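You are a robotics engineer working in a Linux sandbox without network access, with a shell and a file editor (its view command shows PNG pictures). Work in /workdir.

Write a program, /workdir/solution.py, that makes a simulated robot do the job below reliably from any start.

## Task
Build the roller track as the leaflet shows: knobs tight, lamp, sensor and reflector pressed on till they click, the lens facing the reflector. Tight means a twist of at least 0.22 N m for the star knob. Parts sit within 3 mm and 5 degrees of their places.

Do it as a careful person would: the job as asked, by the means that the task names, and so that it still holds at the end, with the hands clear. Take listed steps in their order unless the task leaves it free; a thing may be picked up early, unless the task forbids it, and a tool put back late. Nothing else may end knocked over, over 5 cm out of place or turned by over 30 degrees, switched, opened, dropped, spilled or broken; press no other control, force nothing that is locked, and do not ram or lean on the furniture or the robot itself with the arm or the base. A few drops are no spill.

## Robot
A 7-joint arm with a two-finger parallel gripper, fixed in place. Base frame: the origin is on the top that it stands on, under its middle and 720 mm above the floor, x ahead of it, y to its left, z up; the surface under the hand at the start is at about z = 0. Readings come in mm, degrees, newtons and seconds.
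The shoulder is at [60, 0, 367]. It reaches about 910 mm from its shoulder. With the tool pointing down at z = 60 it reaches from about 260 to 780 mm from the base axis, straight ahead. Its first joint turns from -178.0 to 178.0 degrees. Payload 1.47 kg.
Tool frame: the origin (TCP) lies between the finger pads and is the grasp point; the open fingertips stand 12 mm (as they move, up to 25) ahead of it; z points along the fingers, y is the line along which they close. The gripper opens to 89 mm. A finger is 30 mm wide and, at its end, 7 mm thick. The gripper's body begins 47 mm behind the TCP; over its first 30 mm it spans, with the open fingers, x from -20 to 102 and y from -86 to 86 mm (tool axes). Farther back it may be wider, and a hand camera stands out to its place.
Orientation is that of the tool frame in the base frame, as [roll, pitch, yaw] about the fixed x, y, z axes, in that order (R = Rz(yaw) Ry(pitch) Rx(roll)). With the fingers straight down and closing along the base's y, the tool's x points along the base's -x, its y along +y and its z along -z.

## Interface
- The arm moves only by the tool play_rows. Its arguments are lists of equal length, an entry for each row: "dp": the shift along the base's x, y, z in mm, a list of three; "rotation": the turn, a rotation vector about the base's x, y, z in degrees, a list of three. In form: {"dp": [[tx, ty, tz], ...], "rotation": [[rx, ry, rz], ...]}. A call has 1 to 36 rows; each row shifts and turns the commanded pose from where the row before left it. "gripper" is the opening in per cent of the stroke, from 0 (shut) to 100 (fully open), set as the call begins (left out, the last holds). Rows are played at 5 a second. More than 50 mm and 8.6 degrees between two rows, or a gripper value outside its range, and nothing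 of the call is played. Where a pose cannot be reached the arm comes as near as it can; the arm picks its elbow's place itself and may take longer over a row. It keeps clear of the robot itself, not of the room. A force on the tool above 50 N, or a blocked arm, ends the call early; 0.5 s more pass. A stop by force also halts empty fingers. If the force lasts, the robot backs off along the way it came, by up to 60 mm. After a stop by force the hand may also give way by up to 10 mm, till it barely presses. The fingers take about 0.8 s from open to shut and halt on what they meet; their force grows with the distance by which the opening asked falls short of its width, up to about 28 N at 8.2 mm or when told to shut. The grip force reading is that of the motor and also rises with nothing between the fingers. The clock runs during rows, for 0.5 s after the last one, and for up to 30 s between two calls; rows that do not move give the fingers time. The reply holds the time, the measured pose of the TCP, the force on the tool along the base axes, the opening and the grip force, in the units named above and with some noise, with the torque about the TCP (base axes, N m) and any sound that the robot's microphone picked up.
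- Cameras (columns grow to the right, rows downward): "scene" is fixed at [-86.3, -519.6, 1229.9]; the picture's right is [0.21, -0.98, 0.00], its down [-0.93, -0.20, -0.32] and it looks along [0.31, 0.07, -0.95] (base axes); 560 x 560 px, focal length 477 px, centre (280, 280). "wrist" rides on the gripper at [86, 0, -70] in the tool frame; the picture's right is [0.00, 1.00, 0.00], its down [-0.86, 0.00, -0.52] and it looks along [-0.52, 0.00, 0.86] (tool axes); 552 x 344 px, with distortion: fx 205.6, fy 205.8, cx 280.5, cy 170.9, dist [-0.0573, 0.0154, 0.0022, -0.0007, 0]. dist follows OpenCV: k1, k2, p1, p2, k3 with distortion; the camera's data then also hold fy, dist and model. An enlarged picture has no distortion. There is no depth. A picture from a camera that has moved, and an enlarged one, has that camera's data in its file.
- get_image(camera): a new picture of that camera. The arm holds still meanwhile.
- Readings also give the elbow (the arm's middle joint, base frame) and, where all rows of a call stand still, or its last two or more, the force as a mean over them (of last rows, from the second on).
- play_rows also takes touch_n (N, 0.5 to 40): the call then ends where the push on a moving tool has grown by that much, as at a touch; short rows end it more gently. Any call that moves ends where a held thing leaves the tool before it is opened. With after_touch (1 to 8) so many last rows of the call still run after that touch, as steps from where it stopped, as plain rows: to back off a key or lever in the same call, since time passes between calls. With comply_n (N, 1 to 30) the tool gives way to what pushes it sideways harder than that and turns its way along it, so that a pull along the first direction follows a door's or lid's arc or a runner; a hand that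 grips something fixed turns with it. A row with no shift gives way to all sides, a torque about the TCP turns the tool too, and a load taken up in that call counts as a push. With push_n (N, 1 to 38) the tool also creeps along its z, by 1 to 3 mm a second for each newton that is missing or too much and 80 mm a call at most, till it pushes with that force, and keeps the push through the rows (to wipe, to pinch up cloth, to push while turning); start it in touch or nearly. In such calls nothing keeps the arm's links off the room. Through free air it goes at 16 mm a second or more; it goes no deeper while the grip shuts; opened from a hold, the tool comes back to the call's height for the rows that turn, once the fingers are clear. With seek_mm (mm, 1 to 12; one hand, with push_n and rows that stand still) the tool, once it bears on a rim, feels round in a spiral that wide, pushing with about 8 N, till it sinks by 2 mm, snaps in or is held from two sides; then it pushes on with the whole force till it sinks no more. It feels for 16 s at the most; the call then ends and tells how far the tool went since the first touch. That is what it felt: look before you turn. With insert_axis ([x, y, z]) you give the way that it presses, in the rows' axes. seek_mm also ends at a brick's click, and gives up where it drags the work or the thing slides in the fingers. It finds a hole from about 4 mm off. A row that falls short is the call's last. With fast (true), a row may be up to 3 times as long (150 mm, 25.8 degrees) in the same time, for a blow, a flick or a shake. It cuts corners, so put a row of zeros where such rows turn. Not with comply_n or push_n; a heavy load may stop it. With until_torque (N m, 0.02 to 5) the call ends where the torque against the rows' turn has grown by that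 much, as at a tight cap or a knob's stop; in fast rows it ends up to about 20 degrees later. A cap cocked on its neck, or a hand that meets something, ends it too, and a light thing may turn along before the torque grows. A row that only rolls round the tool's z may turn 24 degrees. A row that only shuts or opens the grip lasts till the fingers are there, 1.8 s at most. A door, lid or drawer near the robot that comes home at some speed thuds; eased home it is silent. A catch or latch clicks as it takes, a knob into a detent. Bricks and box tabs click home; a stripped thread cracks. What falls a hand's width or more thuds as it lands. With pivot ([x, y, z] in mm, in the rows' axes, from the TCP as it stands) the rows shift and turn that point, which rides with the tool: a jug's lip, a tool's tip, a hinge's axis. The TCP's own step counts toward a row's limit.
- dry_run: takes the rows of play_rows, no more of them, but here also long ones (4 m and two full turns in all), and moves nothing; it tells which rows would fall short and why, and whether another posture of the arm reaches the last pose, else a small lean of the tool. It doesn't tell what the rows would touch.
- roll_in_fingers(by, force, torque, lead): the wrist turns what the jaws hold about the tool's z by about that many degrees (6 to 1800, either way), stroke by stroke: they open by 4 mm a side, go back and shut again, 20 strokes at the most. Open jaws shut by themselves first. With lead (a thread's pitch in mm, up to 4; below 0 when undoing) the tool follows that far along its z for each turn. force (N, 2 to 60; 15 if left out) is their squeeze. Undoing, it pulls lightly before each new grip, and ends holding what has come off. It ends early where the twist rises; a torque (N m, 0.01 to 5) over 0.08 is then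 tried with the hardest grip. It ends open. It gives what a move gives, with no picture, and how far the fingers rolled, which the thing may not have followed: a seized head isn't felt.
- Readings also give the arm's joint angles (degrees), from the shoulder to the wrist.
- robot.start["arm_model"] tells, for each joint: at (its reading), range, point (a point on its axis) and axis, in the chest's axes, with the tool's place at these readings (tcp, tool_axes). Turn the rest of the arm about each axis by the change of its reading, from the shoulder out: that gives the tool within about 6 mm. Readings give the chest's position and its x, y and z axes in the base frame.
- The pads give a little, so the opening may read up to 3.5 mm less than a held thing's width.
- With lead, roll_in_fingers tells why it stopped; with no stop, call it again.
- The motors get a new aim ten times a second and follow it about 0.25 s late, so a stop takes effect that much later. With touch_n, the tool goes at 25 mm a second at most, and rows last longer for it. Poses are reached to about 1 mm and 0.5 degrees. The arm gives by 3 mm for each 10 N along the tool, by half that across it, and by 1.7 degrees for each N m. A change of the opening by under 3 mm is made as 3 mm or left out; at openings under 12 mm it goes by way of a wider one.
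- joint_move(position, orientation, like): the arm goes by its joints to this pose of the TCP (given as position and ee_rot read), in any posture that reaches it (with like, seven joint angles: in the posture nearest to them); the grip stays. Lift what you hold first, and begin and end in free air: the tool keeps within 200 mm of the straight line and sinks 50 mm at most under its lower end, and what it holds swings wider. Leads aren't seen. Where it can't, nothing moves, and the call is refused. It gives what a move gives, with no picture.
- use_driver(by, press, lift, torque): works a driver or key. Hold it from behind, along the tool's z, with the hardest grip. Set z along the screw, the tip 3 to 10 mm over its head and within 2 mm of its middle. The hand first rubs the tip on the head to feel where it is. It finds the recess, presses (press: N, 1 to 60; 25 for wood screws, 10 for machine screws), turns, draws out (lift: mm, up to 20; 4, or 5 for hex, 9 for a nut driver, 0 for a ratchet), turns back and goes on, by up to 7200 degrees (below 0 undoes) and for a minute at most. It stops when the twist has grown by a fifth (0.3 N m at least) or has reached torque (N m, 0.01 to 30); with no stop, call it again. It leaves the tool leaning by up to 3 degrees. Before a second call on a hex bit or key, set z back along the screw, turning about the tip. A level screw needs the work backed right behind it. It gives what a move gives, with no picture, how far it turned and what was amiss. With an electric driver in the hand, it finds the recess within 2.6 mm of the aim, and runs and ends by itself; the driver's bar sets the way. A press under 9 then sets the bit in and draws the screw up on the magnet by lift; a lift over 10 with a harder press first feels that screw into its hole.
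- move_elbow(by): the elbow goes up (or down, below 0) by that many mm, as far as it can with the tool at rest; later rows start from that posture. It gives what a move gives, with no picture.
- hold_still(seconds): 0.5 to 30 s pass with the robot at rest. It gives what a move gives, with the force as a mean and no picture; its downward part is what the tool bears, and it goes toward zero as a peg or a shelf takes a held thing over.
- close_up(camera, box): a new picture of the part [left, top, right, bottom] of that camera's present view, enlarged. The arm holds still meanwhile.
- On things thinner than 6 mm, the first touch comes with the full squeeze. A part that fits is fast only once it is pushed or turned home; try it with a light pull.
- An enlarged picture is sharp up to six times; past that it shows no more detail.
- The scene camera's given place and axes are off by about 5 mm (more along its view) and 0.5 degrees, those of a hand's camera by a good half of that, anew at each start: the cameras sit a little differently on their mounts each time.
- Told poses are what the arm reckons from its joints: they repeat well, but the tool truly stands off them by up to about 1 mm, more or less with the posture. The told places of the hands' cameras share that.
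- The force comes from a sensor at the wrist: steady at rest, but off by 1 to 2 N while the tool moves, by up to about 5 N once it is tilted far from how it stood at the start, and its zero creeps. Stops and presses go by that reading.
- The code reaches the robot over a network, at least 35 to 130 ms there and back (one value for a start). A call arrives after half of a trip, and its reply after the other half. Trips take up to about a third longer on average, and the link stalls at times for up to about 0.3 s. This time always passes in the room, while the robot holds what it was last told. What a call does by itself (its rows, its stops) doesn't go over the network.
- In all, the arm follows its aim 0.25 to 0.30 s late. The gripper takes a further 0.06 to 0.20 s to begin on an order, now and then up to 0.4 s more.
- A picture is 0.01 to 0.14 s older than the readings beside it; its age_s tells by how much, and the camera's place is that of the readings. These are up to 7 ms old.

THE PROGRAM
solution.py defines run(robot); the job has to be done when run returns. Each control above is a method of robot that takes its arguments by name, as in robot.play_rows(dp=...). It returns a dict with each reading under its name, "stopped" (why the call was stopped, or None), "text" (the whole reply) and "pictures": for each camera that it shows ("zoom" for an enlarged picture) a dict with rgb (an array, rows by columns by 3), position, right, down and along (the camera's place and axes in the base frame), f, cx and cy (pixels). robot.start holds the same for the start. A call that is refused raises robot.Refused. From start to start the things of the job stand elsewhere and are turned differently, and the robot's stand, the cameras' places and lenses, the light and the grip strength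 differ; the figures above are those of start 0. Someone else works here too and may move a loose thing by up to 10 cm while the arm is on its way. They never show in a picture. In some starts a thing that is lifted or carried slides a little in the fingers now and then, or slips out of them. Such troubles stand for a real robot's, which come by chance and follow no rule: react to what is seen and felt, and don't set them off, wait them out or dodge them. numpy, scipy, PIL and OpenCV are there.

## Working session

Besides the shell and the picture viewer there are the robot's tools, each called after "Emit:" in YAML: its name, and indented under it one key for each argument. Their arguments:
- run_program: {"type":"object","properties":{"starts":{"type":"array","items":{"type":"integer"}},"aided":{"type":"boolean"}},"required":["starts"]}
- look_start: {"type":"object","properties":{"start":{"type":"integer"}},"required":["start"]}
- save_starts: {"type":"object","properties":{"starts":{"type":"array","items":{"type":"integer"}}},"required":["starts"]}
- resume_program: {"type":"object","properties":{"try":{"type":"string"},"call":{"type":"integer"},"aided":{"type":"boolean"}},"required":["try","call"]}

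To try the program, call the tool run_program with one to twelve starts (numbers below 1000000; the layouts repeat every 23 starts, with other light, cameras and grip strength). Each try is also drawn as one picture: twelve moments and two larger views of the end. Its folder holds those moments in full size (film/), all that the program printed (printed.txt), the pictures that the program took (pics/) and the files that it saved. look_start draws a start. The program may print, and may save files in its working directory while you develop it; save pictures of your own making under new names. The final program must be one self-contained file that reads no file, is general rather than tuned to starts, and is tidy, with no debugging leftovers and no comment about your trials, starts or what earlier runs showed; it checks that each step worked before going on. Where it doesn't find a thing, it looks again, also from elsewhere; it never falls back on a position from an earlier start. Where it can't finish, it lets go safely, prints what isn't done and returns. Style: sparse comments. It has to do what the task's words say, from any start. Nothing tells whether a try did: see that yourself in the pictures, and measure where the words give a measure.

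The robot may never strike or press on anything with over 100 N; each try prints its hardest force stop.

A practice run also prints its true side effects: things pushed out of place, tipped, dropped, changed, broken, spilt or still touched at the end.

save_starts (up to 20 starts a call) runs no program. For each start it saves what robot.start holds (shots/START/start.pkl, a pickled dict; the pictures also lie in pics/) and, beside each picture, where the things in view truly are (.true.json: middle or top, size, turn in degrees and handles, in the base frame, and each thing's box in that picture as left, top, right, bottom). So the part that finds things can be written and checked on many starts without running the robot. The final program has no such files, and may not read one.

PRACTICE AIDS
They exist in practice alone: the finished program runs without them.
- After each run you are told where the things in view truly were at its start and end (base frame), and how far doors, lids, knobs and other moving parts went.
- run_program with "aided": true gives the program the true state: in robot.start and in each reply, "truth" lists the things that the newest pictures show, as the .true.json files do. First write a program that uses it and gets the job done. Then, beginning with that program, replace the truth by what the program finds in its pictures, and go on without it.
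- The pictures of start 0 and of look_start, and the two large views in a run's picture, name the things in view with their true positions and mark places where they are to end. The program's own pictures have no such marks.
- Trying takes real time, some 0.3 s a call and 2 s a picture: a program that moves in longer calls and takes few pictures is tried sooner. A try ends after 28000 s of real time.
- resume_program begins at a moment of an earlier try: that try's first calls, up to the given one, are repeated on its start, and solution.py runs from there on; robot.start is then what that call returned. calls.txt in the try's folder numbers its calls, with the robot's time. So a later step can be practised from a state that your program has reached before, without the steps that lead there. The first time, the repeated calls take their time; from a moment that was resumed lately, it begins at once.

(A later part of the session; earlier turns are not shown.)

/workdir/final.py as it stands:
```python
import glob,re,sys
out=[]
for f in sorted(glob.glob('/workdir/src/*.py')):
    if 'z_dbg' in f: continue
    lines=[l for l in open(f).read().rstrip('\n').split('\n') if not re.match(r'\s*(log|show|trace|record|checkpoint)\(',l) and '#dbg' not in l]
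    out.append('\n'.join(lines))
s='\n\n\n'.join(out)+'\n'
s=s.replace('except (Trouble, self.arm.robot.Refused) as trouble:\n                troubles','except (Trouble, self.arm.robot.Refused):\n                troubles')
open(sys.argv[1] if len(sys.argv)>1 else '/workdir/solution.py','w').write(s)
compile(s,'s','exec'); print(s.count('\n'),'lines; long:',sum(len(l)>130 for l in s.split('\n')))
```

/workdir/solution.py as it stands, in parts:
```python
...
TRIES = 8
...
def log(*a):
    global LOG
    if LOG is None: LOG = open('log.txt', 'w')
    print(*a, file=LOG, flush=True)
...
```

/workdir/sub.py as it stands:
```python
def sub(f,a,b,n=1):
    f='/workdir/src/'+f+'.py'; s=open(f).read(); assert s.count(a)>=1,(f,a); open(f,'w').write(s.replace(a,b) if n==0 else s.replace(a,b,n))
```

```bash
cd /workdir && sed -n 1620,1930p tmp/final_check.py
```

```text
        offset, centre, period = inv(self.place) @ T, SHAPES[self.kind].centre, SYMMETRY.get(self.kind, 360)
        shift = put(offset, centre) - centre
        askew = max(angle(offset[:3, 2], Z), abs(wrap(heading(offset[:3, 0]), period)) * (period > 15))
        return norm(shift[:2]) < 3 and -3 < shift[2] < self.rest + 3 and askew < 5


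def leaflet_steps():
    return ([Step("steel roller", flat(u, 0, TOP - 8, 90), 23) for u in SLOTS[:5]]
            + [Step("brake roller", flat(SLOTS[5], 0, TOP - 8, 90), 23)]
            + [Step("guide rail", flat(0, 80, TOP), 16), Step("guide rail", flat(0, -80, TOP, 180), 16)]
            + [Step("star knob", flat(u, v, TOP + 3), 13, THREAD) for u, v in STUDS]
            + [Step("end stop", flat(PIN_U, 0, TOP, 90), 26),
               Step("reflector", flat(PEG_U, SIDE_V, TOP, 180), 15, 1),
               Step("light sensor", flat(PEG_U, -SIDE_V, TOP), 15, 1),
               Step("signal lamp", flat(SOCKET_U, SIDE_V, TOP), 12, 1)])


TRIES = 8
THREAD = 6.2  # mm, at one turn each
TIGHT = 0.22  # N m
CLICKING = ("reflector", "light sensor", "signal lamp")
FACINGS = (0, 25, -25, 90, 180, 270)
TURNS = {"star knob": (0, 30), "reflector": FACINGS, "light sensor": FACINGS}
NUDGES = [(0, 0), (0, 0), (1.5, 0), (-1.5, 0), (0, 1.5), (0, -1.5)]


class Trouble(Exception):
    """A step didn't go as it should."""


class Job:
    def __init__(self, robot):
        self.arm = Arm(robot)
        self.kin = self.arm.kin
        self.steps = leaflet_steps()
        self.world, self.surveyed = None, False
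        self.held = self.grasp = self.in_hand = None
        self.focus = self.arm.T[:3, 3]
        self.offsets = itertools.cycle((0, -30, 15))
        self.unfound = 0

    # ------------------------------------------------------------ looking

    def wide_views(self):
        width, height = self.arm.camera.size
        self.arm.wait()
        return [self.arm.picture((left, 0, left + 0.58 * width, 0.58 * height)) for left in (0, 0.42 * width)]

    def sweep(self, centre):
        """Wide pictures from high stops round the shoulder, with the camera first to one side and then to the other."""
        arm, views = self.arm, []
        bearing = max(np.clip(heading(centre - self.kin.shoulder), -90, 25) + next(self.offsets), -90)
        stops = [self.kin.perch(bearing + b, 90) for b in (75, 45, 15, -15, -42)]
        stops += [self.kin.perch(bearing + b, -90) for b in (-45, -15, 15, 45, 75)]
        if self.world:
            self.travel(stops[0], STROKE)
        else:
            arm.follow([shifted(arm.T, Z * (400 - arm.T[2, 3]))], opening=STROKE)
        for stop in stops:
            arm.reposture(stop)
            views += self.wide_views()
        return views

    def frame_views(self):
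        """Close views of the frame from all sides."""
        arm, world, views = self.arm, self.world, []
        goals = [world.frame @ flat(u, 0, 170, yaw) @ pose(R=DOWN) for u, yaw in ((100, 90), (100, 0), (-40, 270), (-80, 180))]
        for goal in sorted((T for T in goals if world.posture(T) is not None), key=lambda T: world.posture(T)[6]):
            self.travel(goal, STROKE)
            arm.wait()
            views.append(arm.picture(np.tile(arm.camera.size, 2) * [0.19, 0, 0.81, 0.62]))
        return views

    def survey(self):
        arm = self.arm
        scene = View(arm.robot.start["pictures"]["scene"])
        blue = np.argwhere(scene.rgb[..., 2] > 1.5 * scene.rgb[..., 0] + 10)[:, ::-1]
        guesses = [np.median(scene.on_level(blue, TOP), 0)] if len(blue) > 50 else []
        for centre in guesses + [self.kin.from_polar(b, 400, 0, 0, 0, 0)[:3, 3] for b in (-30, -90, 25)]:
            views = self.sweep(centre)
            arm.table[:] = table_colour(views, centre)
            frame = find_frame(views, centre)
            if frame is not None:
                break
        else:
            raise Trouble("the frame isn't in sight")
        ground = Ground(views, frame)
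        self.world = world = World(self.kin, frame, ground, find_fixtures(ground, frame))
        chart = Chart(views, world.middle, 640, 3, world.masks())
        for kind in KINDS:
            world.things += find_parts(chart, ground, kind, world.bodies())
        ground.explain(world.bodies())
        close = nearest_views(views, FRAME, frame, []) + self.frame_views()
        world.frame = calibrate(close, frame, 4, blockers=[(t.shape, t.T) for t in world.things])[0]
        self.surveyed = True
        self.hunt(views, world.middle, 640)
        ground.explain(world.bodies())

    def hunt(self, views, centre, half):
        """Looks for the missing parts in pictures of a region, and examines what may be one."""
        world = self.world
        for kind in filter(world.missing, KINDS):
            tried = []
            for thing in world.search(views, kind, centre, half, world.missing(kind) + 3):
                is_new = all(norm(thing.centre - t.centre) > 20 for t in world.things + tried)
                if is_new and world.missing(kind) and thing.score > 0.15:
                    tried.append(thing)
                    world.things.append(thing)
                    self.examine(thing)
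        world.ground.explain(world.bodies(), 3)

    def update(self, views, centre, half):
        """Brings the loose things up to date with new pictures of a region."""
        world = self.world
        for thing in world.loose():
            others = world.bodies(thing)
            if sum(shown(view, thing.shape, thing.T, others) > 0.7 for view in views) > 1:
                seen = match(views, thing.kind, [thing.T], others, 5)
                if seen.score < 0.3:
                    world.things.remove(thing)
        self.hunt(views, centre, half)

    def look_round(self, place, step):
        """Looks at what has changed round a place, and over the whole table for a part that is newly missed or now needed."""
        world, offset, views = self.world, (place - self.kin.shoulder)[:2], []
        for spin in np.array([80, -80]) * (1 if self.arm.joints[6] > 0 else -1):
            radii = np.clip(norm(offset), 340, (580, 500, 420))
            stops = (self.kin.from_polar(heading(offset), radius, 320, 0, 0, spin) for radius in radii)
            self.travel(next(filter(world.is_free, stops), self.kin.perch(heading(offset), spin)), STROKE)
            views += self.wide_views()
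        self.update(views, place, 300)
        if sum(map(world.missing, KINDS)) > self.unfound or (step and not world.loose(step.kind)):
            views = self.sweep(world.middle)
            world.ground.extend(views)
            self.update(views, world.middle, 640)
        self.unfound = sum(map(world.missing, KINDS))

    def examine(self, thing):
        """Finds out from three sides how a thing lies. If it isn't there, it counts as missing."""
        arm, world, views, reach = self.arm, self.world, [], thing.shape.radius + 25
        thing.sure, thing.examined = False, True
        for T, opening in list(world.viewpoints(thing.centre))[::1 if arm.joints[6] < 0 else -1]:
            self.travel(T, opening)
            arm.wait()
            views.append(arm.look(thing.centre + corners((-reach, reach), (-reach, reach), [0])))
        found = world.search(views, thing.kind, thing.centre, reach + 35, 2, thing) if views else []
        thing.sure = bool(found) and found[0].score > min(KINDS[thing.kind].clear, 0.42)
        if thing.sure:
            thing.T, thing.score = found[0].T, found[0].score
        else:
            world.things.remove(thing)
        return thing.sure

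    def make_sure(self, thing):
        if not thing.sure and not self.examine(thing):
            raise Trouble(f"the {thing.kind} isn't where it was")

    def close_view(self, thing):
        self.arm.wait()
        return self.arm.look(put(thing.T, swept(thing.shape.vertices, X, [-12, 12])))

    def sight(self, thing):
        """Updates a loose thing's pose from close by; tells whether it was clearly seen."""
        view = self.close_view(thing)
        yaws = TURNS.get(thing.kind, [0]) if thing.is_upright else [0]
        seen = match([view], thing.kind, [thing.T @ flat(0, 0, 0, yaw) for yaw in yaws], self.world.bodies(thing), 7)
        if seen.score > KINDS[thing.kind].clear:
            thing.T = seen.T
        return seen.score > KINDS[thing.kind].clear

    def inspect(self):
        """Updates the held part's pose in the hand; it may have slid between the pads."""
        arm, thing = self.arm, self.held
        arm.wait()
        self.check_grip()
        thing.T = T = arm.T @ self.in_hand
        if self.grasp.hold.style == "rough":
            return
        view = arm.look(put(T, swept(thing.shape.vertices, Z, [-8, 8])))
        about = pose(put(T, self.grasp.hold.centre), arm.T[:3, :3])
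        veils = view.veils(self.world.lookalikes(thing.kind, thing) if thing.kind == "guide rail" else [])

        def slide(start, end):
            return untwist(inv(about) @ end @ inv(start) @ about) * [1, 0, 1, 0, 1, 0]

        def tried(guess, spread, reach, doubt):
            found, quality, _ = fit([view], thing.shape, guess, spread, reach, veils, about)
            doubt += 0.03 * max(-slide(T, found)[2] - 3, 0)
            doubt += 0 if thing.is_long else min(0.012 * norm(slide(guess, found)), 0.15)
            return quality * np.sqrt(agreement([view], thing.shape, found)) - doubt, found

        tight = [2, 0.8, 1.5, 0, 2 * thing.is_long, 0.4]
        fits = [tried(T, tight, 3, 0), tried(T, [4, 0.8, 4, 0, 6, 0.4], 6, 0.07), tried(T, [6, 0.8, 8, 0, 12, 0.4], 12, 0.12),
                tried(arm.T @ self.grasp.in_hand, tight, 3, 0.03)]
        if max(score for score, _ in fits) < 0.42:
            slides = 12 * np.arange(-int(thing.shape.radius / 15), thing.shape.radius / 15)
            view = arm.look(swept(put(T, thing.shape.vertices), arm.T[:3, 0], slides))
            fits += [tried(about @ twist([x, 0, z, 0, pitch, 0]) @ inv(about) @ T, [5, 0.8, 5, 0, 7, 0.4], 7, 0.2)
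                     for x, z, pitch in itertools.product(slides, (0, 9), range(-45, 46, 15))]
        found = max(fits, key=lambda row: row[0])[1]
        thing.T = about @ twist(slide(T, found)) @ inv(about) @ T
        self.in_hand = inv(arm.T) @ thing.T

    def confirm(self, step, views):
        """Checks that a fitted part sits in its place; if it doesn't, it counts as loose again."""
        world, thing = self.world, step.thing
        others = world.bodies(thing)
        views = nearest_views(views, thing.shape, thing.T, others, 2)
        yaws, spread = ((0, 20, 40), 15) if thing.kind == "star knob" else ([0], 2)
        fits = [fit(views, thing.shape, thing.T @ flat(0, 0, 0, yaw), [2, 2, 0, 0, 0, spread], 3, others) for yaw in yaws]
        T, quality, _ = max(fits, key=lambda row: row[1])
        tones = agreement(views, thing.shape, T, others) if views else 0
        if quality * np.sqrt(tones) > 0.3 and step.holds(inv(world.frame) @ T):
            return
        self.focus = thing.centre
        if not self.examine(thing) or not step.holds(inv(world.frame) @ thing.T):
            step.thing, thing.fitted = None, False
            raise Trouble(f"the {step.kind} doesn't sit in its place")

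    # ------------------------------------------------------------ moving

    def is_lost(self):
        return self.held and self.arm.width < 0.65 * self.grasp.hold.least

    def check_grip(self):
        if self.is_lost():
            self.focus = self.arm.T[:3, 3]
            raise Trouble(f"the {self.held.kind} slipped out")

    def move(self, path, step, **options):
        """A move through free air."""
        stop = self.arm.follow(path, step, **options)
        self.check_grip()
        if stop:
            raise Trouble(stop)

    def cross(self, goal, opening):
        """Goes to a pose by a clear way; tells whether it got there."""
        arm = self.arm
        load = hand_points(round(max(arm.width, opening or 0)), False)
        if self.held:
            load = np.vstack([load, put(self.in_hand, part_points(self.held.kind))])
        path = self.world.route(arm.T, arm.joints[6], goal, load, self.world.bodies(self.held))
        if path is None:
            return False
        self.move(path, 32 if self.held else 42, opening=opening)
        if (25 if arm.joints[3] < 165 else 10) < abs(arm.joints[2]) < 80 and goal[2, 3] < 300:
            arm.call("move_elbow", by=200)
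        return row_count(arm.T, goal, 20) < 0.3

    def unwind(self, goal, opening):
        """Brings the joints back to their plain posture, high up and far from the wall."""
        arm, kin = self.arm, self.kin
        bearing, *_, spin = kin.polar(arm.T, arm.joints[6])
        bearing = min(np.arange(-110, 71, 10), key=lambda b: abs(b - bearing) - 3 * self.world.elbow_room(kin.perch(b, 0)))
        self.cross(kin.perch(bearing, np.clip(spin, -150, 150)), opening)
        if arm.T[2, 3] < 280:
            self.move([shifted(arm.T, Z * (330 - arm.T[2, 3]))], 25)
        arm.reposture(kin.perch(bearing, np.clip(wrap(kin.polar(goal, 0)[5]), -120, 120)))
        self.check_grip()

    def travel(self, goal, opening=None):
        if self.arm.is_wound or not self.cross(goal, opening) or self.arm.is_wound:
            self.unwind(goal, opening)
            if not self.cross(goal, opening):
                raise Trouble("the arm finds no way")

    def drag(self, thing, T, shift):
        """Presses the shut fingertips on a thing and draws it along the table."""
        arm, before = self.arm, thing.T
        self.travel(shifted(T, 50 * Z), 0)
        thing.sure = self.sight(thing)
        self.make_sure(thing)
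        T = shifted(T, thing.centre - put(before, thing.shape.centre))
        self.travel(shifted(T, 50 * Z), 0)
        thing.sure, thing.drags = False, thing.drags + 1
        if arm.follow([shifted(T, 15 * Z), shifted(T, -8 * Z)], 8, touch_n=3) and arm.T[2, 3] - T[2, 3] < 4:
            count = int(norm(shift) / 4)
            arm.push(9, 4)
            arm.rows([shift / count] * count, push_n=9, insert_axis=[0, 0, -1], touch_n=28)
            thing.T = shifted(thing.T, (arm.T - T)[:3, 3] * [1, 1, 0])
        self.move([shifted(arm.T, 50 * Z)], 12)

    def make_room(self, thing, target):
        """Where a thing is hard to grip, drags it clear or takes a neighbour away."""
        world = self.world
        for _ in range(4):
            self.make_sure(thing)
            grasp = world.grasp(thing, target)
            cost = grasp.cost - RIGHTING * thing.rest[1] if grasp else 40
            if cost > 14 and not thing.examined:
                thing.sure = False
            elif drag := world.drag(thing, target, cost):
                self.drag(thing, *drag)
            elif other := world.obstacle(thing, target, cost):
                self.pick(other)
                self.park()
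            else:
                break

    def approach(self, thing, target):
        """Brings the open hand over a thing; gives the grasp."""
        arm, doubts = self.arm, 0
        self.focus = thing.centre
        self.make_room(thing, target)
        for looks in range(6):
            self.make_sure(thing)
            grasp = self.world.grasp(thing, target, near=arm.T)
            if grasp is None:
                thing.sure, thing.bumps = False, []
                raise Trouble(f"there is no way to grip the {thing.kind}")
```

```bash
cd /workdir && sed -n 1930,2220p tmp/final_check.py
```

```text
                raise Trouble(f"there is no way to grip the {thing.kind}")
            if looks and row_count(arm.T, grasp.above, 12) < 1.6:
                break
            thing.failed.append(grasp.T)
            self.travel(grasp.above, grasp.opening)
            thing.failed.pop()
            if not self.sight(thing):
                thing.sure, doubts = doubts > 0, doubts + 1
        return grasp

    def take(self, thing, grasp):
        arm, thing.sure = self.arm, False
        thing.failed.append(grasp.T)
        if row_count(arm.T, grasp.above, 12) > 1.6:
            self.travel(grasp.above, grasp.opening)
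        self.move([grasp.above], 15, opening=grasp.opening)
        arm.follow([between(grasp.above, grasp.T, 0.4)], 12, touch_n=6) or arm.follow([grasp.T], 12, touch_n=6)
        short = norm(arm.T[:3, 3] - grasp.T[:3, 3])
        if grasp.hold.style == "scrape" and not arm.state["stopped"]:
            arm.follow([shifted(arm.T, -7 * Z)], 1.5, touch_n=2)
        if short > (3 if grasp.direct else 9):
            if len(thing.failed) > 1 or self.world.intrusion(put(grasp.T, hand_points(grasp.opening + 30, False))):
                thing.bumps.append((thing.centre, under_fingers(arm.T, arm.width, 90 if thing.is_long else 15)))
            raise Trouble("the fingers met something")
        arm.grip(0)
        if not grasp.hold.least < arm.width < grasp.hold.width + 12:
            arm.grip(grasp.opening)
            raise Trouble(f"the fingers missed the {thing.kind}")
        self.held, self.grasp, self.in_hand = thing, grasp, shifted(grasp.in_hand, Z * short * (short > 2))

    def lift(self, *shifts):
        """Lifts the held part; if it is caught, lets go of it where it was."""
        arm = self.arm
        path = [shifted(arm.T, shift) for shift in (0, *shifts)]
        stop = arm.follow(path[1:], 12, touch_n=12)
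        self.check_grip()
        if stop or norm(np.array(arm.state["torque"])) > 0.5:
            arm.follow([T for T in path[::-1] if T[2, 3] < arm.T[2, 3] + 2] or path[:1], 8, touch_n=15)
            self.release()
            raise Trouble("a part is caught")

    def pick(self, thing, target=None):
        """Takes a thing up; tells whether it can be fitted at the target in that grip."""
        grasp = self.approach(thing, target)
        self.take(thing, grasp)
        thing.snags.append(grasp.lift[1])
        self.lift(*grasp.lift)
        thing.failed, thing.bumps, thing.snags = [], [], []
        self.inspect()
        return grasp.direct

    def release(self, spare=12):
        arm = self.arm
        self.held.T, self.held = arm.T @ self.in_hand, None
        arm.grip(self.grasp.hold.width + spare)
        arm.follow([shifted(arm.T, -60 * arm.T[:3, 2])], 18)

    def park(self):
        """Sets the held part down on the bare table, upright or a turn nearer to it."""
        arm, thing, ground = self.arm, self.held, self.world.ground
        target = next(self.world.frame @ step.place for step in self.steps if step.kind == thing.kind and not step.thing)
        for _ in range(3):
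            plan = self.world.parking(thing, self.in_hand, self.grasp, target)
            if plan is None:
                break
            T, place = plan
            self.focus = place[:3, 3]
            thing.bad_places.append(place)
            self.travel(shifted(T, 50 * Z))
            self.inspect()
            T = tool_poses(thing.kind, self.in_hand, place)[0]
            self.move([shifted(T, 50 * Z)], 10)
            arm.follow([shifted(T, -16 * Z)], 8, touch_n=4)
            self.check_grip()
            above = arm.T[2, 3] - T[2, 3]
            if above < 12 + 15 * (self.grasp.hold.style == "rough"):
                self.release(20 if abs(T[2, 1]) < 0.7 else 6)
                thing.T, thing.sure = place, self.grasp.rest[1] == 0 and abs(above) < 3
                return
            ground.unknown |= ground.chart.covered([(thing.bulk, place)], [10], 40)
            ground.explain([])
            self.move([shifted(T, 90 * Z)], 14)
        raise Trouble(f"there is no room to set the {thing.kind} down")

    def recover(self, step):
        """Frees the hand after a trouble and looks at what has happened."""
        arm, place = self.arm, self.focus
        if self.is_lost():
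            self.world.things.remove(self.held)
            self.held = None
        if self.held:
            self.lift(Z * np.clip(150 - arm.T[2, 3], 1, 50))
            self.inspect()
            self.park()
        elif arm.T[2, 3] < 140:
            arm.follow([shifted(arm.T, -50 * arm.T[:3, 2])], 12, touch_n=12)
        self.look_round(place, step)

    # ------------------------------------------------------------ fitting

    def lower(self, step):
        """Sets the held part onto its place, feeling for the way in."""
        arm, world, thing = self.arm, self.world, self.held
        target = world.frame @ step.place
        self.focus = target[:3, 3]
        cost, T = world.seating(thing, self.in_hand, self.grasp.hold.width, target, arm.joints[6])
        if cost == np.inf:
            raise Trouble(f"the {thing.kind} can't be fitted in this grip")
        self.travel(shifted(T, (step.lead_in + 22) * Z))
        for nudge in NUDGES:
            self.inspect()
            T = min(tool_poses(thing.kind, self.in_hand, target @ flat(*nudge)), key=lambda V: row_count(V, arm.T, 1e3))
            if world.posture(T) is None:
                break
            self.move([shifted(T, (step.lead_in + 14) * Z)], 10)
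            arm.follow([shifted(T, -5 * Z)], 3, touch_n=4)
            if arm.T[2, 3] - T[2, 3] > step.rest + 2.5:
                arm.push(7, 8, comply_n=1)
            self.check_grip()
            if arm.T[2, 3] - T[2, 3] < step.rest + 3:
                return
            self.lift((T[2, 3] + step.lead_in + 22 - arm.T[2, 3]) * Z)
        raise Trouble(f"the {thing.kind} won't go on")

    def is_fast(self):
        """Tries the held part with a light pull."""
        arm = self.arm
        arm.rows([Z] * 4)
        arm.rows([Z] * 5, touch_n=3)
        arm.wait()
        return arm.force[2] < -2.2

    def press(self):
        """Pushes ever harder till the part clicks; gives up if it skids."""
        arm, start = self.arm, self.arm.T
        for force in (12, 19, 25, 31, 37):
            if arm.has_clicked or arm.push(force, 8) or norm((arm.T - start)[:2, 3]) > 3.5:
                break
        if not arm.has_clicked and not self.is_fast():
            raise Trouble(f"the {self.held.kind} doesn't click on")

    def twist_home(self, axis):
        """Turns a seated knob in small steps, till it is well tight or the pads ride up its lobes; gives the twist."""
        arm, width, twists, peak = self.arm, self.arm.width, [0, 0], 0
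        for count in range(14):
            arm.swivel(axis, 3, 3)
            twists.append(arm.twist)
            level = np.median(twists[-3:])
            peak = max(peak, level)
            if level > 1.6 * TIGHT or arm.width > width + 0.8 or (count > 4 and level < 0.07):
                break
        return peak

    def tighten(self, step):
        """Screws the held knob down, stroke by stroke."""
        arm = self.arm
        target = self.world.frame @ step.place
        axis = target[:3, 3]
        start, span = self.world.stroke(self.held, self.grasp.in_hand, shifted(target, 1.5 * Z))
        if not span:
            raise Trouble("there is no room to turn the knob")

        def turned():
            return (heading(start[:3, 0]) - heading(arm.T[:3, 0]) + 45) % 360 - 45

        arm.swivel(axis, span - turned(), 8, push_n=5, comply_n=2, insert_axis=[0, 0, -1], until_torque=0.2)
        seated, twists, left = False, [], 360 * (THREAD + 3)
        while left > 0:
            used = turned()
            if used > span - 42 or twists:
                arm.grip(44)
                arm.swivel(axis, -60 * round(used / 60), 22, fast=True)
                used -= 60 * round(used / 60)
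                arm.follow([flat(*axis[:2], 0, -used) @ flat(*-axis[:2]) @ start], 10)
                arm.grip(0)
                if not 26 < arm.width < 37:
                    raise Trouble("the knob came off")
            if seated:
                twists.append(self.twist_home(axis))
                if twists[-1] > 1.3 * TIGHT or sum(t > 1.1 * TIGHT for t in twists) > 1:
                    return
                seated = twists[-1] > 0.1
            else:
                seated = arm.swivel(axis, span - used, 8, span / 360, until_torque=0.12) or arm.twist > 0.1
            left -= max(turned() - used, 20)
        self.release()
        raise Trouble("the knob doesn't get tight")

    def choose(self, step):
        """The loose part that is best taken for a step."""
        world, best, worst = self.world, None, np.inf
        things = sorted(world.loose(step.kind), key=lambda t: norm(t.centre - self.arm.T[:3, 3]))
        if not things:
            raise Trouble(f"the {step.kind} isn't in sight")
        for thing in [t for t in things if world.in_frame(t)] or things:
            grasp = len(things) > 1 and world.grasp(thing, world.frame @ step.place, worst=min(worst, 12))
            cost = grasp.cost if grasp else 50 + len(thing.failed)
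            if cost < worst:
                best, worst = thing, cost - 2
        return best

    def retake(self, thing, target):
        """Grips a part that is on its place but may not be fast; a knob, where a stroke begins."""
        grasp = self.approach(thing, target)
        if thing.kind == "star knob":
            start = self.world.stroke(thing, grasp.in_hand, target)[0]
            yaw = 60 * round(wrap(heading(start[:3, 0]) - heading(grasp.T[:3, 0])) / 60)
            grasp.T = flat(*thing.centre[:2], 0, yaw) @ flat(*-thing.centre[:2]) @ grasp.T
        self.take(thing, grasp)

    def install(self, step):
        world, target = self.world, self.world.frame @ step.place
        thing, fastened = self.choose(step), step.kind == "star knob" or step.kind in CLICKING
        self.focus = thing.centre
        self.make_sure(thing)
        self.arm.sounds.clear()
        if not step.holds(inv(world.frame) @ thing.T):
            for _ in range(6):
                if self.pick(thing, target):
                    break
                self.park()
            else:
                raise Trouble(f"there is no grip for fitting the {step.kind}")
            self.arm.sounds.clear()
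            self.lower(step)
        elif fastened:
            self.retake(thing, target)
        if fastened:
            self.tighten(step) if step.kind == "star knob" else self.press()
        if self.held:
            self.release()
        step.thing, thing.fitted, thing.T = thing, True, target
        self.confirm(step, [self.close_view(thing)])

    def clear_frame(self, step):
        """Takes away what lies in or on the frame; one part for this step can stay."""
        inside = sorted(filter(self.world.in_frame, self.world.loose()), key=lambda t: t.kind == step.kind)
        for thing in inside:
            if (thing is not inside[-1] or thing.kind != step.kind) and self.world.in_frame(thing):
                self.pick(thing)
                self.park()

    def review(self):
        views = self.frame_views()
        for step in self.steps:
            self.confirm(step, views)

    def build(self):
        troubles, troubled = collections.Counter(), False
        while True:
            step = next((step for step in self.steps if not step.thing), None)
            try:
                if not self.surveyed:
                    self.survey()
                elif troubled:
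                    self.recover(step)
                if step is None:
                    return self.review()
                self.clear_frame(step)
                self.install(step)
                troubled = False
            except (Trouble, self.arm.robot.Refused):
                troubles[step] += 1
                troubled = True
                if troubles[step] > TRIES:
                    raise

    def finish(self):
        """Lets go of whatever is held and lifts the hand clear."""
        arm = self.arm
        if self.held:
            arm.follow([shifted(arm.T, -arm.T[2, 3] * Z)], 10, touch_n=4)
            self.release()
        arm.follow([shifted(arm.T, Z * max(220 - arm.T[2, 3], 0))], 25)


def run(robot):
    job = Job(robot)
    try:
        job.build()
    except (Trouble, robot.Refused) as trouble:
        left = [step.kind for step in job.steps if not step.thing]
        print(f"Stopped, because {trouble}. Not fitted: {', '.join(left)}.")
    with contextlib.suppress(robot.Refused):
        job.finish()
```

```bash
cd /workdir && cp -r src src_bak8 && tail -n 50 src/g_job.py && cat src/z_dbg.py && cat sub.py && cat chk.py
```

```text
        for thing in inside:
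            if (thing is not inside[-1] or thing.kind != step.kind) and self.world.in_frame(thing):
                self.pick(thing)
                self.park()

    def review(self):
        views = self.frame_views()
        for step in self.steps:
            self.confirm(step, views)

    def build(self):
        troubles, troubled = collections.Counter(), False
        while True:
            step = next((step for step in self.steps if not step.thing), None)
            try:
                if not self.surveyed:
                    self.survey()
                elif troubled:
                    self.recover(step)
                if not troubled: checkpoint(self, sum(bool(s.thing) for s in self.steps))  #dbg
                if step is None:
                    return self.review()
                self.clear_frame(step)
                self.install(step)
                troubled = False
            except (Trouble, self.arm.robot.Refused) as trouble:
                log("TROUBLE", trouble)
                troubles[step] += 1
                troubled = True
                if troubles[step] > TRIES:
                    raise

    def finish(self):
        """Lets go of whatever is held and lifts the hand clear."""
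        arm = self.arm
        if self.held:
            arm.follow([shifted(arm.T, -arm.T[2, 3] * Z)], 10, touch_n=4)
            self.release()
        arm.follow([shifted(arm.T, Z * max(220 - arm.T[2, 3], 0))], 25)


def run(robot):
    job = Job(robot)
    try:
        job.build()
    except (Trouble, robot.Refused) as trouble:
        left = [step.kind for step in job.steps if not step.thing]
        print(f"Stopped, because {trouble}. Not fitted: {', '.join(left)}.")
    with contextlib.suppress(robot.Refused):
        job.finish()
import pickle, time
SHOTS = []
JOB = []
SHORT = False
LOG = None
def log(*a):
    global LOG
    if LOG is None: LOG = open('log.txt', 'w')
    print(*a, file=LOG, flush=True)
def record(picture, arm):
    p = dict(picture); p['tool'] = arm.T; p['width'] = round(arm.width); p['mount'] = arm.mount.copy(); p['table'] = arm.table.copy(); p['t'] = arm.state['t']; p['truth'] = getattr(arm.robot, 'truth', None); p['held'] = JOB and JOB[0].held and (JOB[0].held.kind, JOB[0].in_hand)
    log(f'    # picture {len(SHOTS)}')
    SHOTS.append(p)
def trace(arm, name, a):
    r = arm.state
    o = {k: (round(v, 1) if isinstance(v, float) else v) for k, v in a.items() if k not in ('dp', 'rotation', 'like', 'position', 'orientation')}
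    d = np.round(np.sum(a['dp'], 0), 1).tolist() if 'dp' in a else ''
    extra = {k: v for k, v in r.items() if k not in ('stopped', 'text', 't', 'position', 'ee_rot', 'contact_force', 'torque', 'grip_width', 'gripper_force', 'joint angles', 'elbow', "joints allow a turn about the tool's z of", 'chest position', 'chest axes', 'truth', 'pictures', 'mean force', 'stops so far')}
    log(f"    . {r['t']} {name[:5]} {d} {o} p{r['position']} r{r['ee_rot']} F{r.get('mean force', r['contact_force'])} T{r['torque']} w{r['grip_width']}/{r['gripper_force']} q{np.round(r['joint angles']).astype(int).tolist()} {r['stopped'] or ''} {extra or ''}".replace(', ', ' '))
def dump():
    pickle.dump([p | dict(rgb=cv2.imencode('.webp', p['rgb'], [cv2.IMWRITE_WEBP_QUALITY, 101])[1]) for p in SHOTS], open('shots.pkl', 'wb'))
SHOWN = []
def show(v, items, blockers=()):
    im = v.rgb.copy()
    for shape, T in items:
        eye = put(inv(T), v.eye); P, _, _, _, _, con = shape.outline(eye, 6 * norm(eye - shape.centre) / v.f); P = put(T, P)
        ok = ~v.hidden(P, blockers) & v.shows(P)
        for (a, b), c in zip(v.project(P[ok]), con[ok]):
            cv2.circle(im, (int(a * 16), int(b * 16)), 14, (0, 255, 0) if c else (255, 0, 255), -1, cv2.LINE_AA, 4)
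    cv2.imwrite(f'fit{len(SHOTS) - 1:03d}.jpg', im[..., ::-1])
class Counted:
    truth = None
    def __init__(self, robot, n=0): self.r, self.n, self.start, self.Refused = robot, n, robot.start, robot.Refused
    def __getattr__(self, name):
        def f(**a):
            self.n += 1
            if self.n > 1500: raise RuntimeError('too many calls')
            r = getattr(self.r, name)(**a); self.truth = r.get('truth')
            return r
        return f
def checkpoint(job, k):
    w = job.world; views, clear = w.ground.chart.views, w.ground.chart.clear; w.ground.chart.views = w.ground.chart.clear = []
    d = dict(k=k, calls=job.arm.robot.n, frame=w.frame, ground=w.ground.__dict__ | dict(chart=w.ground.chart.__dict__), fixtures=[(b is LEAFLET_BULK, T) for b, T in w.fixtures[1:] if b is not WALL],
             things=[(t.kind, t.T, t.fitted) for t in w.things], mount=job.arm.mount, table=job.arm.table, start=job.arm.robot.start,
             steps=[w.things.index(s.thing) if s.thing else None for s in job.steps])
    pickle.dump(d, open(f'state{k:02d}.pkl', 'wb')); log(f'STEP {k} {job.steps[k].kind if k < 16 else "end"} calls {job.arm.robot.n} t {job.arm.state["t"]}')
    w.ground.chart.views, w.ground.chart.clear = views, clear
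def restore(robot, path):
    d = pickle.load(open(path, 'rb')); r = Counted(robot, d['calls']); r.start = d['start']; job = Job(r)
    job.arm.mount[:] = d['mount']; job.arm.table[:] = d['table']; job.arm.wait()
    job.world = world_from(d, job.kin); job.surveyed = True
    for s, k in zip(job.steps, d['steps']): s.thing = None if k is None else job.world.things[k]
    return job
def world_from(d, kin=None):
    g = Ground.__new__(Ground); g.__dict__ = dict(d['ground']); g.chart = Chart.__new__(Chart); g.chart.__dict__ = d['ground']['chart']; g.frame = d['ground'].get('frame', d['frame'])
    w = World(kin or Kinematics(d['start']), d['frame'], g, [(LEAFLET_BULK if l else TRAY_BULK, T) for l, T in d['fixtures']] + [(WALL, T) for l, T in d['fixtures'][:1] if l])
    for kind, T, fitted in d['things']:
        w.things.append(Thing(kind, T)); w.things[-1].fitted = fitted
    return w
RESUME = None
INJECT = {}
_move = Job.move
_rng = np.random.default_rng()
def _inject(self, path, step, **o):
    if self.held and step == 32 and len(path) > 2 and INJECT.get(self.held.kind, 0) > 0 and _rng.random() < INJECT[self.held.kind]:
        INJECT[self.held.kind] -= 1 if INJECT[self.held.kind] >= 1 else 0.2
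        k = _rng.integers(1, len(path)); log('INJECT', self.held.kind, k, len(path))
        _move(self, path[:k], step)
        self.arm.follow(path[k:k + 4], step, opening=self.arm.width + 14)
        self.arm.grip(0)
        self.check_grip()
    _move(self, path, step, **o)
Job.move = _inject
def run(robot):
    import traceback
    job = restore(robot, RESUME) if RESUME else Job(Counted(robot))
    JOB.append(job)
    try:
        job.build()
    except Exception as e:
        log(traceback.format_exc()); print('FAILED', repr(e)[:200], sum(bool(s.thing) for s in job.steps))
    try: job.finish()
    except Exception: log(traceback.format_exc())
    dump()
def sub(f,a,b,n=1):
    f='/workdir/src/'+f+'.py'; s=open(f).read(); assert s.count(a)>=1,(f,a); open(f,'w').write(s.replace(a,b) if n==0 else s.replace(a,b,n))
import sys,glob,re
for d in sorted(glob.glob(f'runs/{sys.argv[1]}_start*')):
    t=open(d+'/log.txt').read()
    steps=re.split(r'\nSTEP ',t)
    tw=[]
    for s in steps:
        if re.match(r'\d+ star knob',s):
            rows=re.findall(r'twists \[(.*?)\]',s); tw.append([round(sorted(map(float,r.split(',')))[-2:][0],2) for r in rows])
    print(d[5:],'snaps',t.count("'snap'"),'thuds',t.count('thud'),'crack',t.count('crack'),'troubles',re.findall(r'TROUBLE (?:the )?(.*)',t),tw)
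```

```bash
cd /workdir && python3 - <<'E'
from sub import sub
sub('g_job','''            except (Trouble, self.arm.robot.Refused) as trouble:
                log("TROUBLE", trouble)
                troubles[step] += 1
                troubled = True
                if troubles[step] > TRIES:
                    raise
''','''            except (Trouble, ValueError, self.arm.robot.Refused) as trouble:
                log("TROUBLE", trouble)
                troubles[step] += 1
                troubled = True
                if troubles[step] > TRIES:
                    raise
                print(f"Looking again, because {trouble}.")
''')
sub('g_job','''    except (Trouble, robot.Refused) as trouble:
        left = [step.kind for step in job.steps if not step.thing]
        print(f"Stopped, because {trouble}. Not fitted: {', '.join(left)}.")
''','''    except Exception as trouble:
        left = [step.kind for step in job.steps if not step.thing] or ["the last check"]
        print(f"Stopped, because {trouble}. Not done: {', '.join(left)}.")
''')
s=open('final.py').read()
s='\n'.join(l for l in s.split('\n') if not l.startswith("s=s.replace('except"))
open('final.py','w').write(s)
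E
python3 final.py && python3 lint.py solution.py && tail -n 48 solution.py && grep -n "log(\|show(\|trace(\|record(\|dbg" solution.py; md5sum solution.py; cp solution.py tmp/final_v1.py
```

```text
2215 lines; long: 0
unused def run
undefined set()
            if (thing is not inside[-1] or thing.kind != step.kind) and self.world.in_frame(thing):
                self.pick(thing)
                self.park()

    def review(self):
        views = self.frame_views()
        for step in self.steps:
            self.confirm(step, views)

    def build(self):
        troubles, troubled = collections.Counter(), False
        while True:
            step = next((step for step in self.steps if not step.thing), None)
            try:
                if not self.surveyed:
                    self.survey()
                elif troubled:
                    self.recover(step)
                if step is None:
                    return self.review()
                self.clear_frame(step)
                self.install(step)
                troubled = False
            except (Trouble, ValueError, self.arm.robot.Refused) as trouble:
                troubles[step] += 1
                troubled = True
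                if troubles[step] > TRIES:
                    raise
                print(f"Looking again, because {trouble}.")

    def finish(self):
        """Lets go of whatever is held and lifts the hand clear."""
        arm = self.arm
        if self.held:
            arm.follow([shifted(arm.T, -arm.T[2, 3] * Z)], 10, touch_n=4)
            self.release()
        arm.follow([shifted(arm.T, Z * max(220 - arm.T[2, 3], 0))], 25)


def run(robot):
    job = Job(robot)
    try:
        job.build()
    except Exception as trouble:
        left = [step.kind for step in job.steps if not step.thing] or ["the last check"]
        print(f"Stopped, because {trouble}. Not done: {', '.join(left)}.")
    with contextlib.suppress(robot.Refused):
        job.finish()
414:    return np.log(rgb + 10) @ np.array([[1 / 3, 1, 0], [1 / 3, -1, -1], [1 / 3, 0, 1]], "f4")
1014:                return q if np.all((q > self.limits[:, 0]) & (q < self.limits[:, 1])) and np.trace(R) > 2 else None
79c5b04fe37a2cb0b6850cd566555914  solution.py
```

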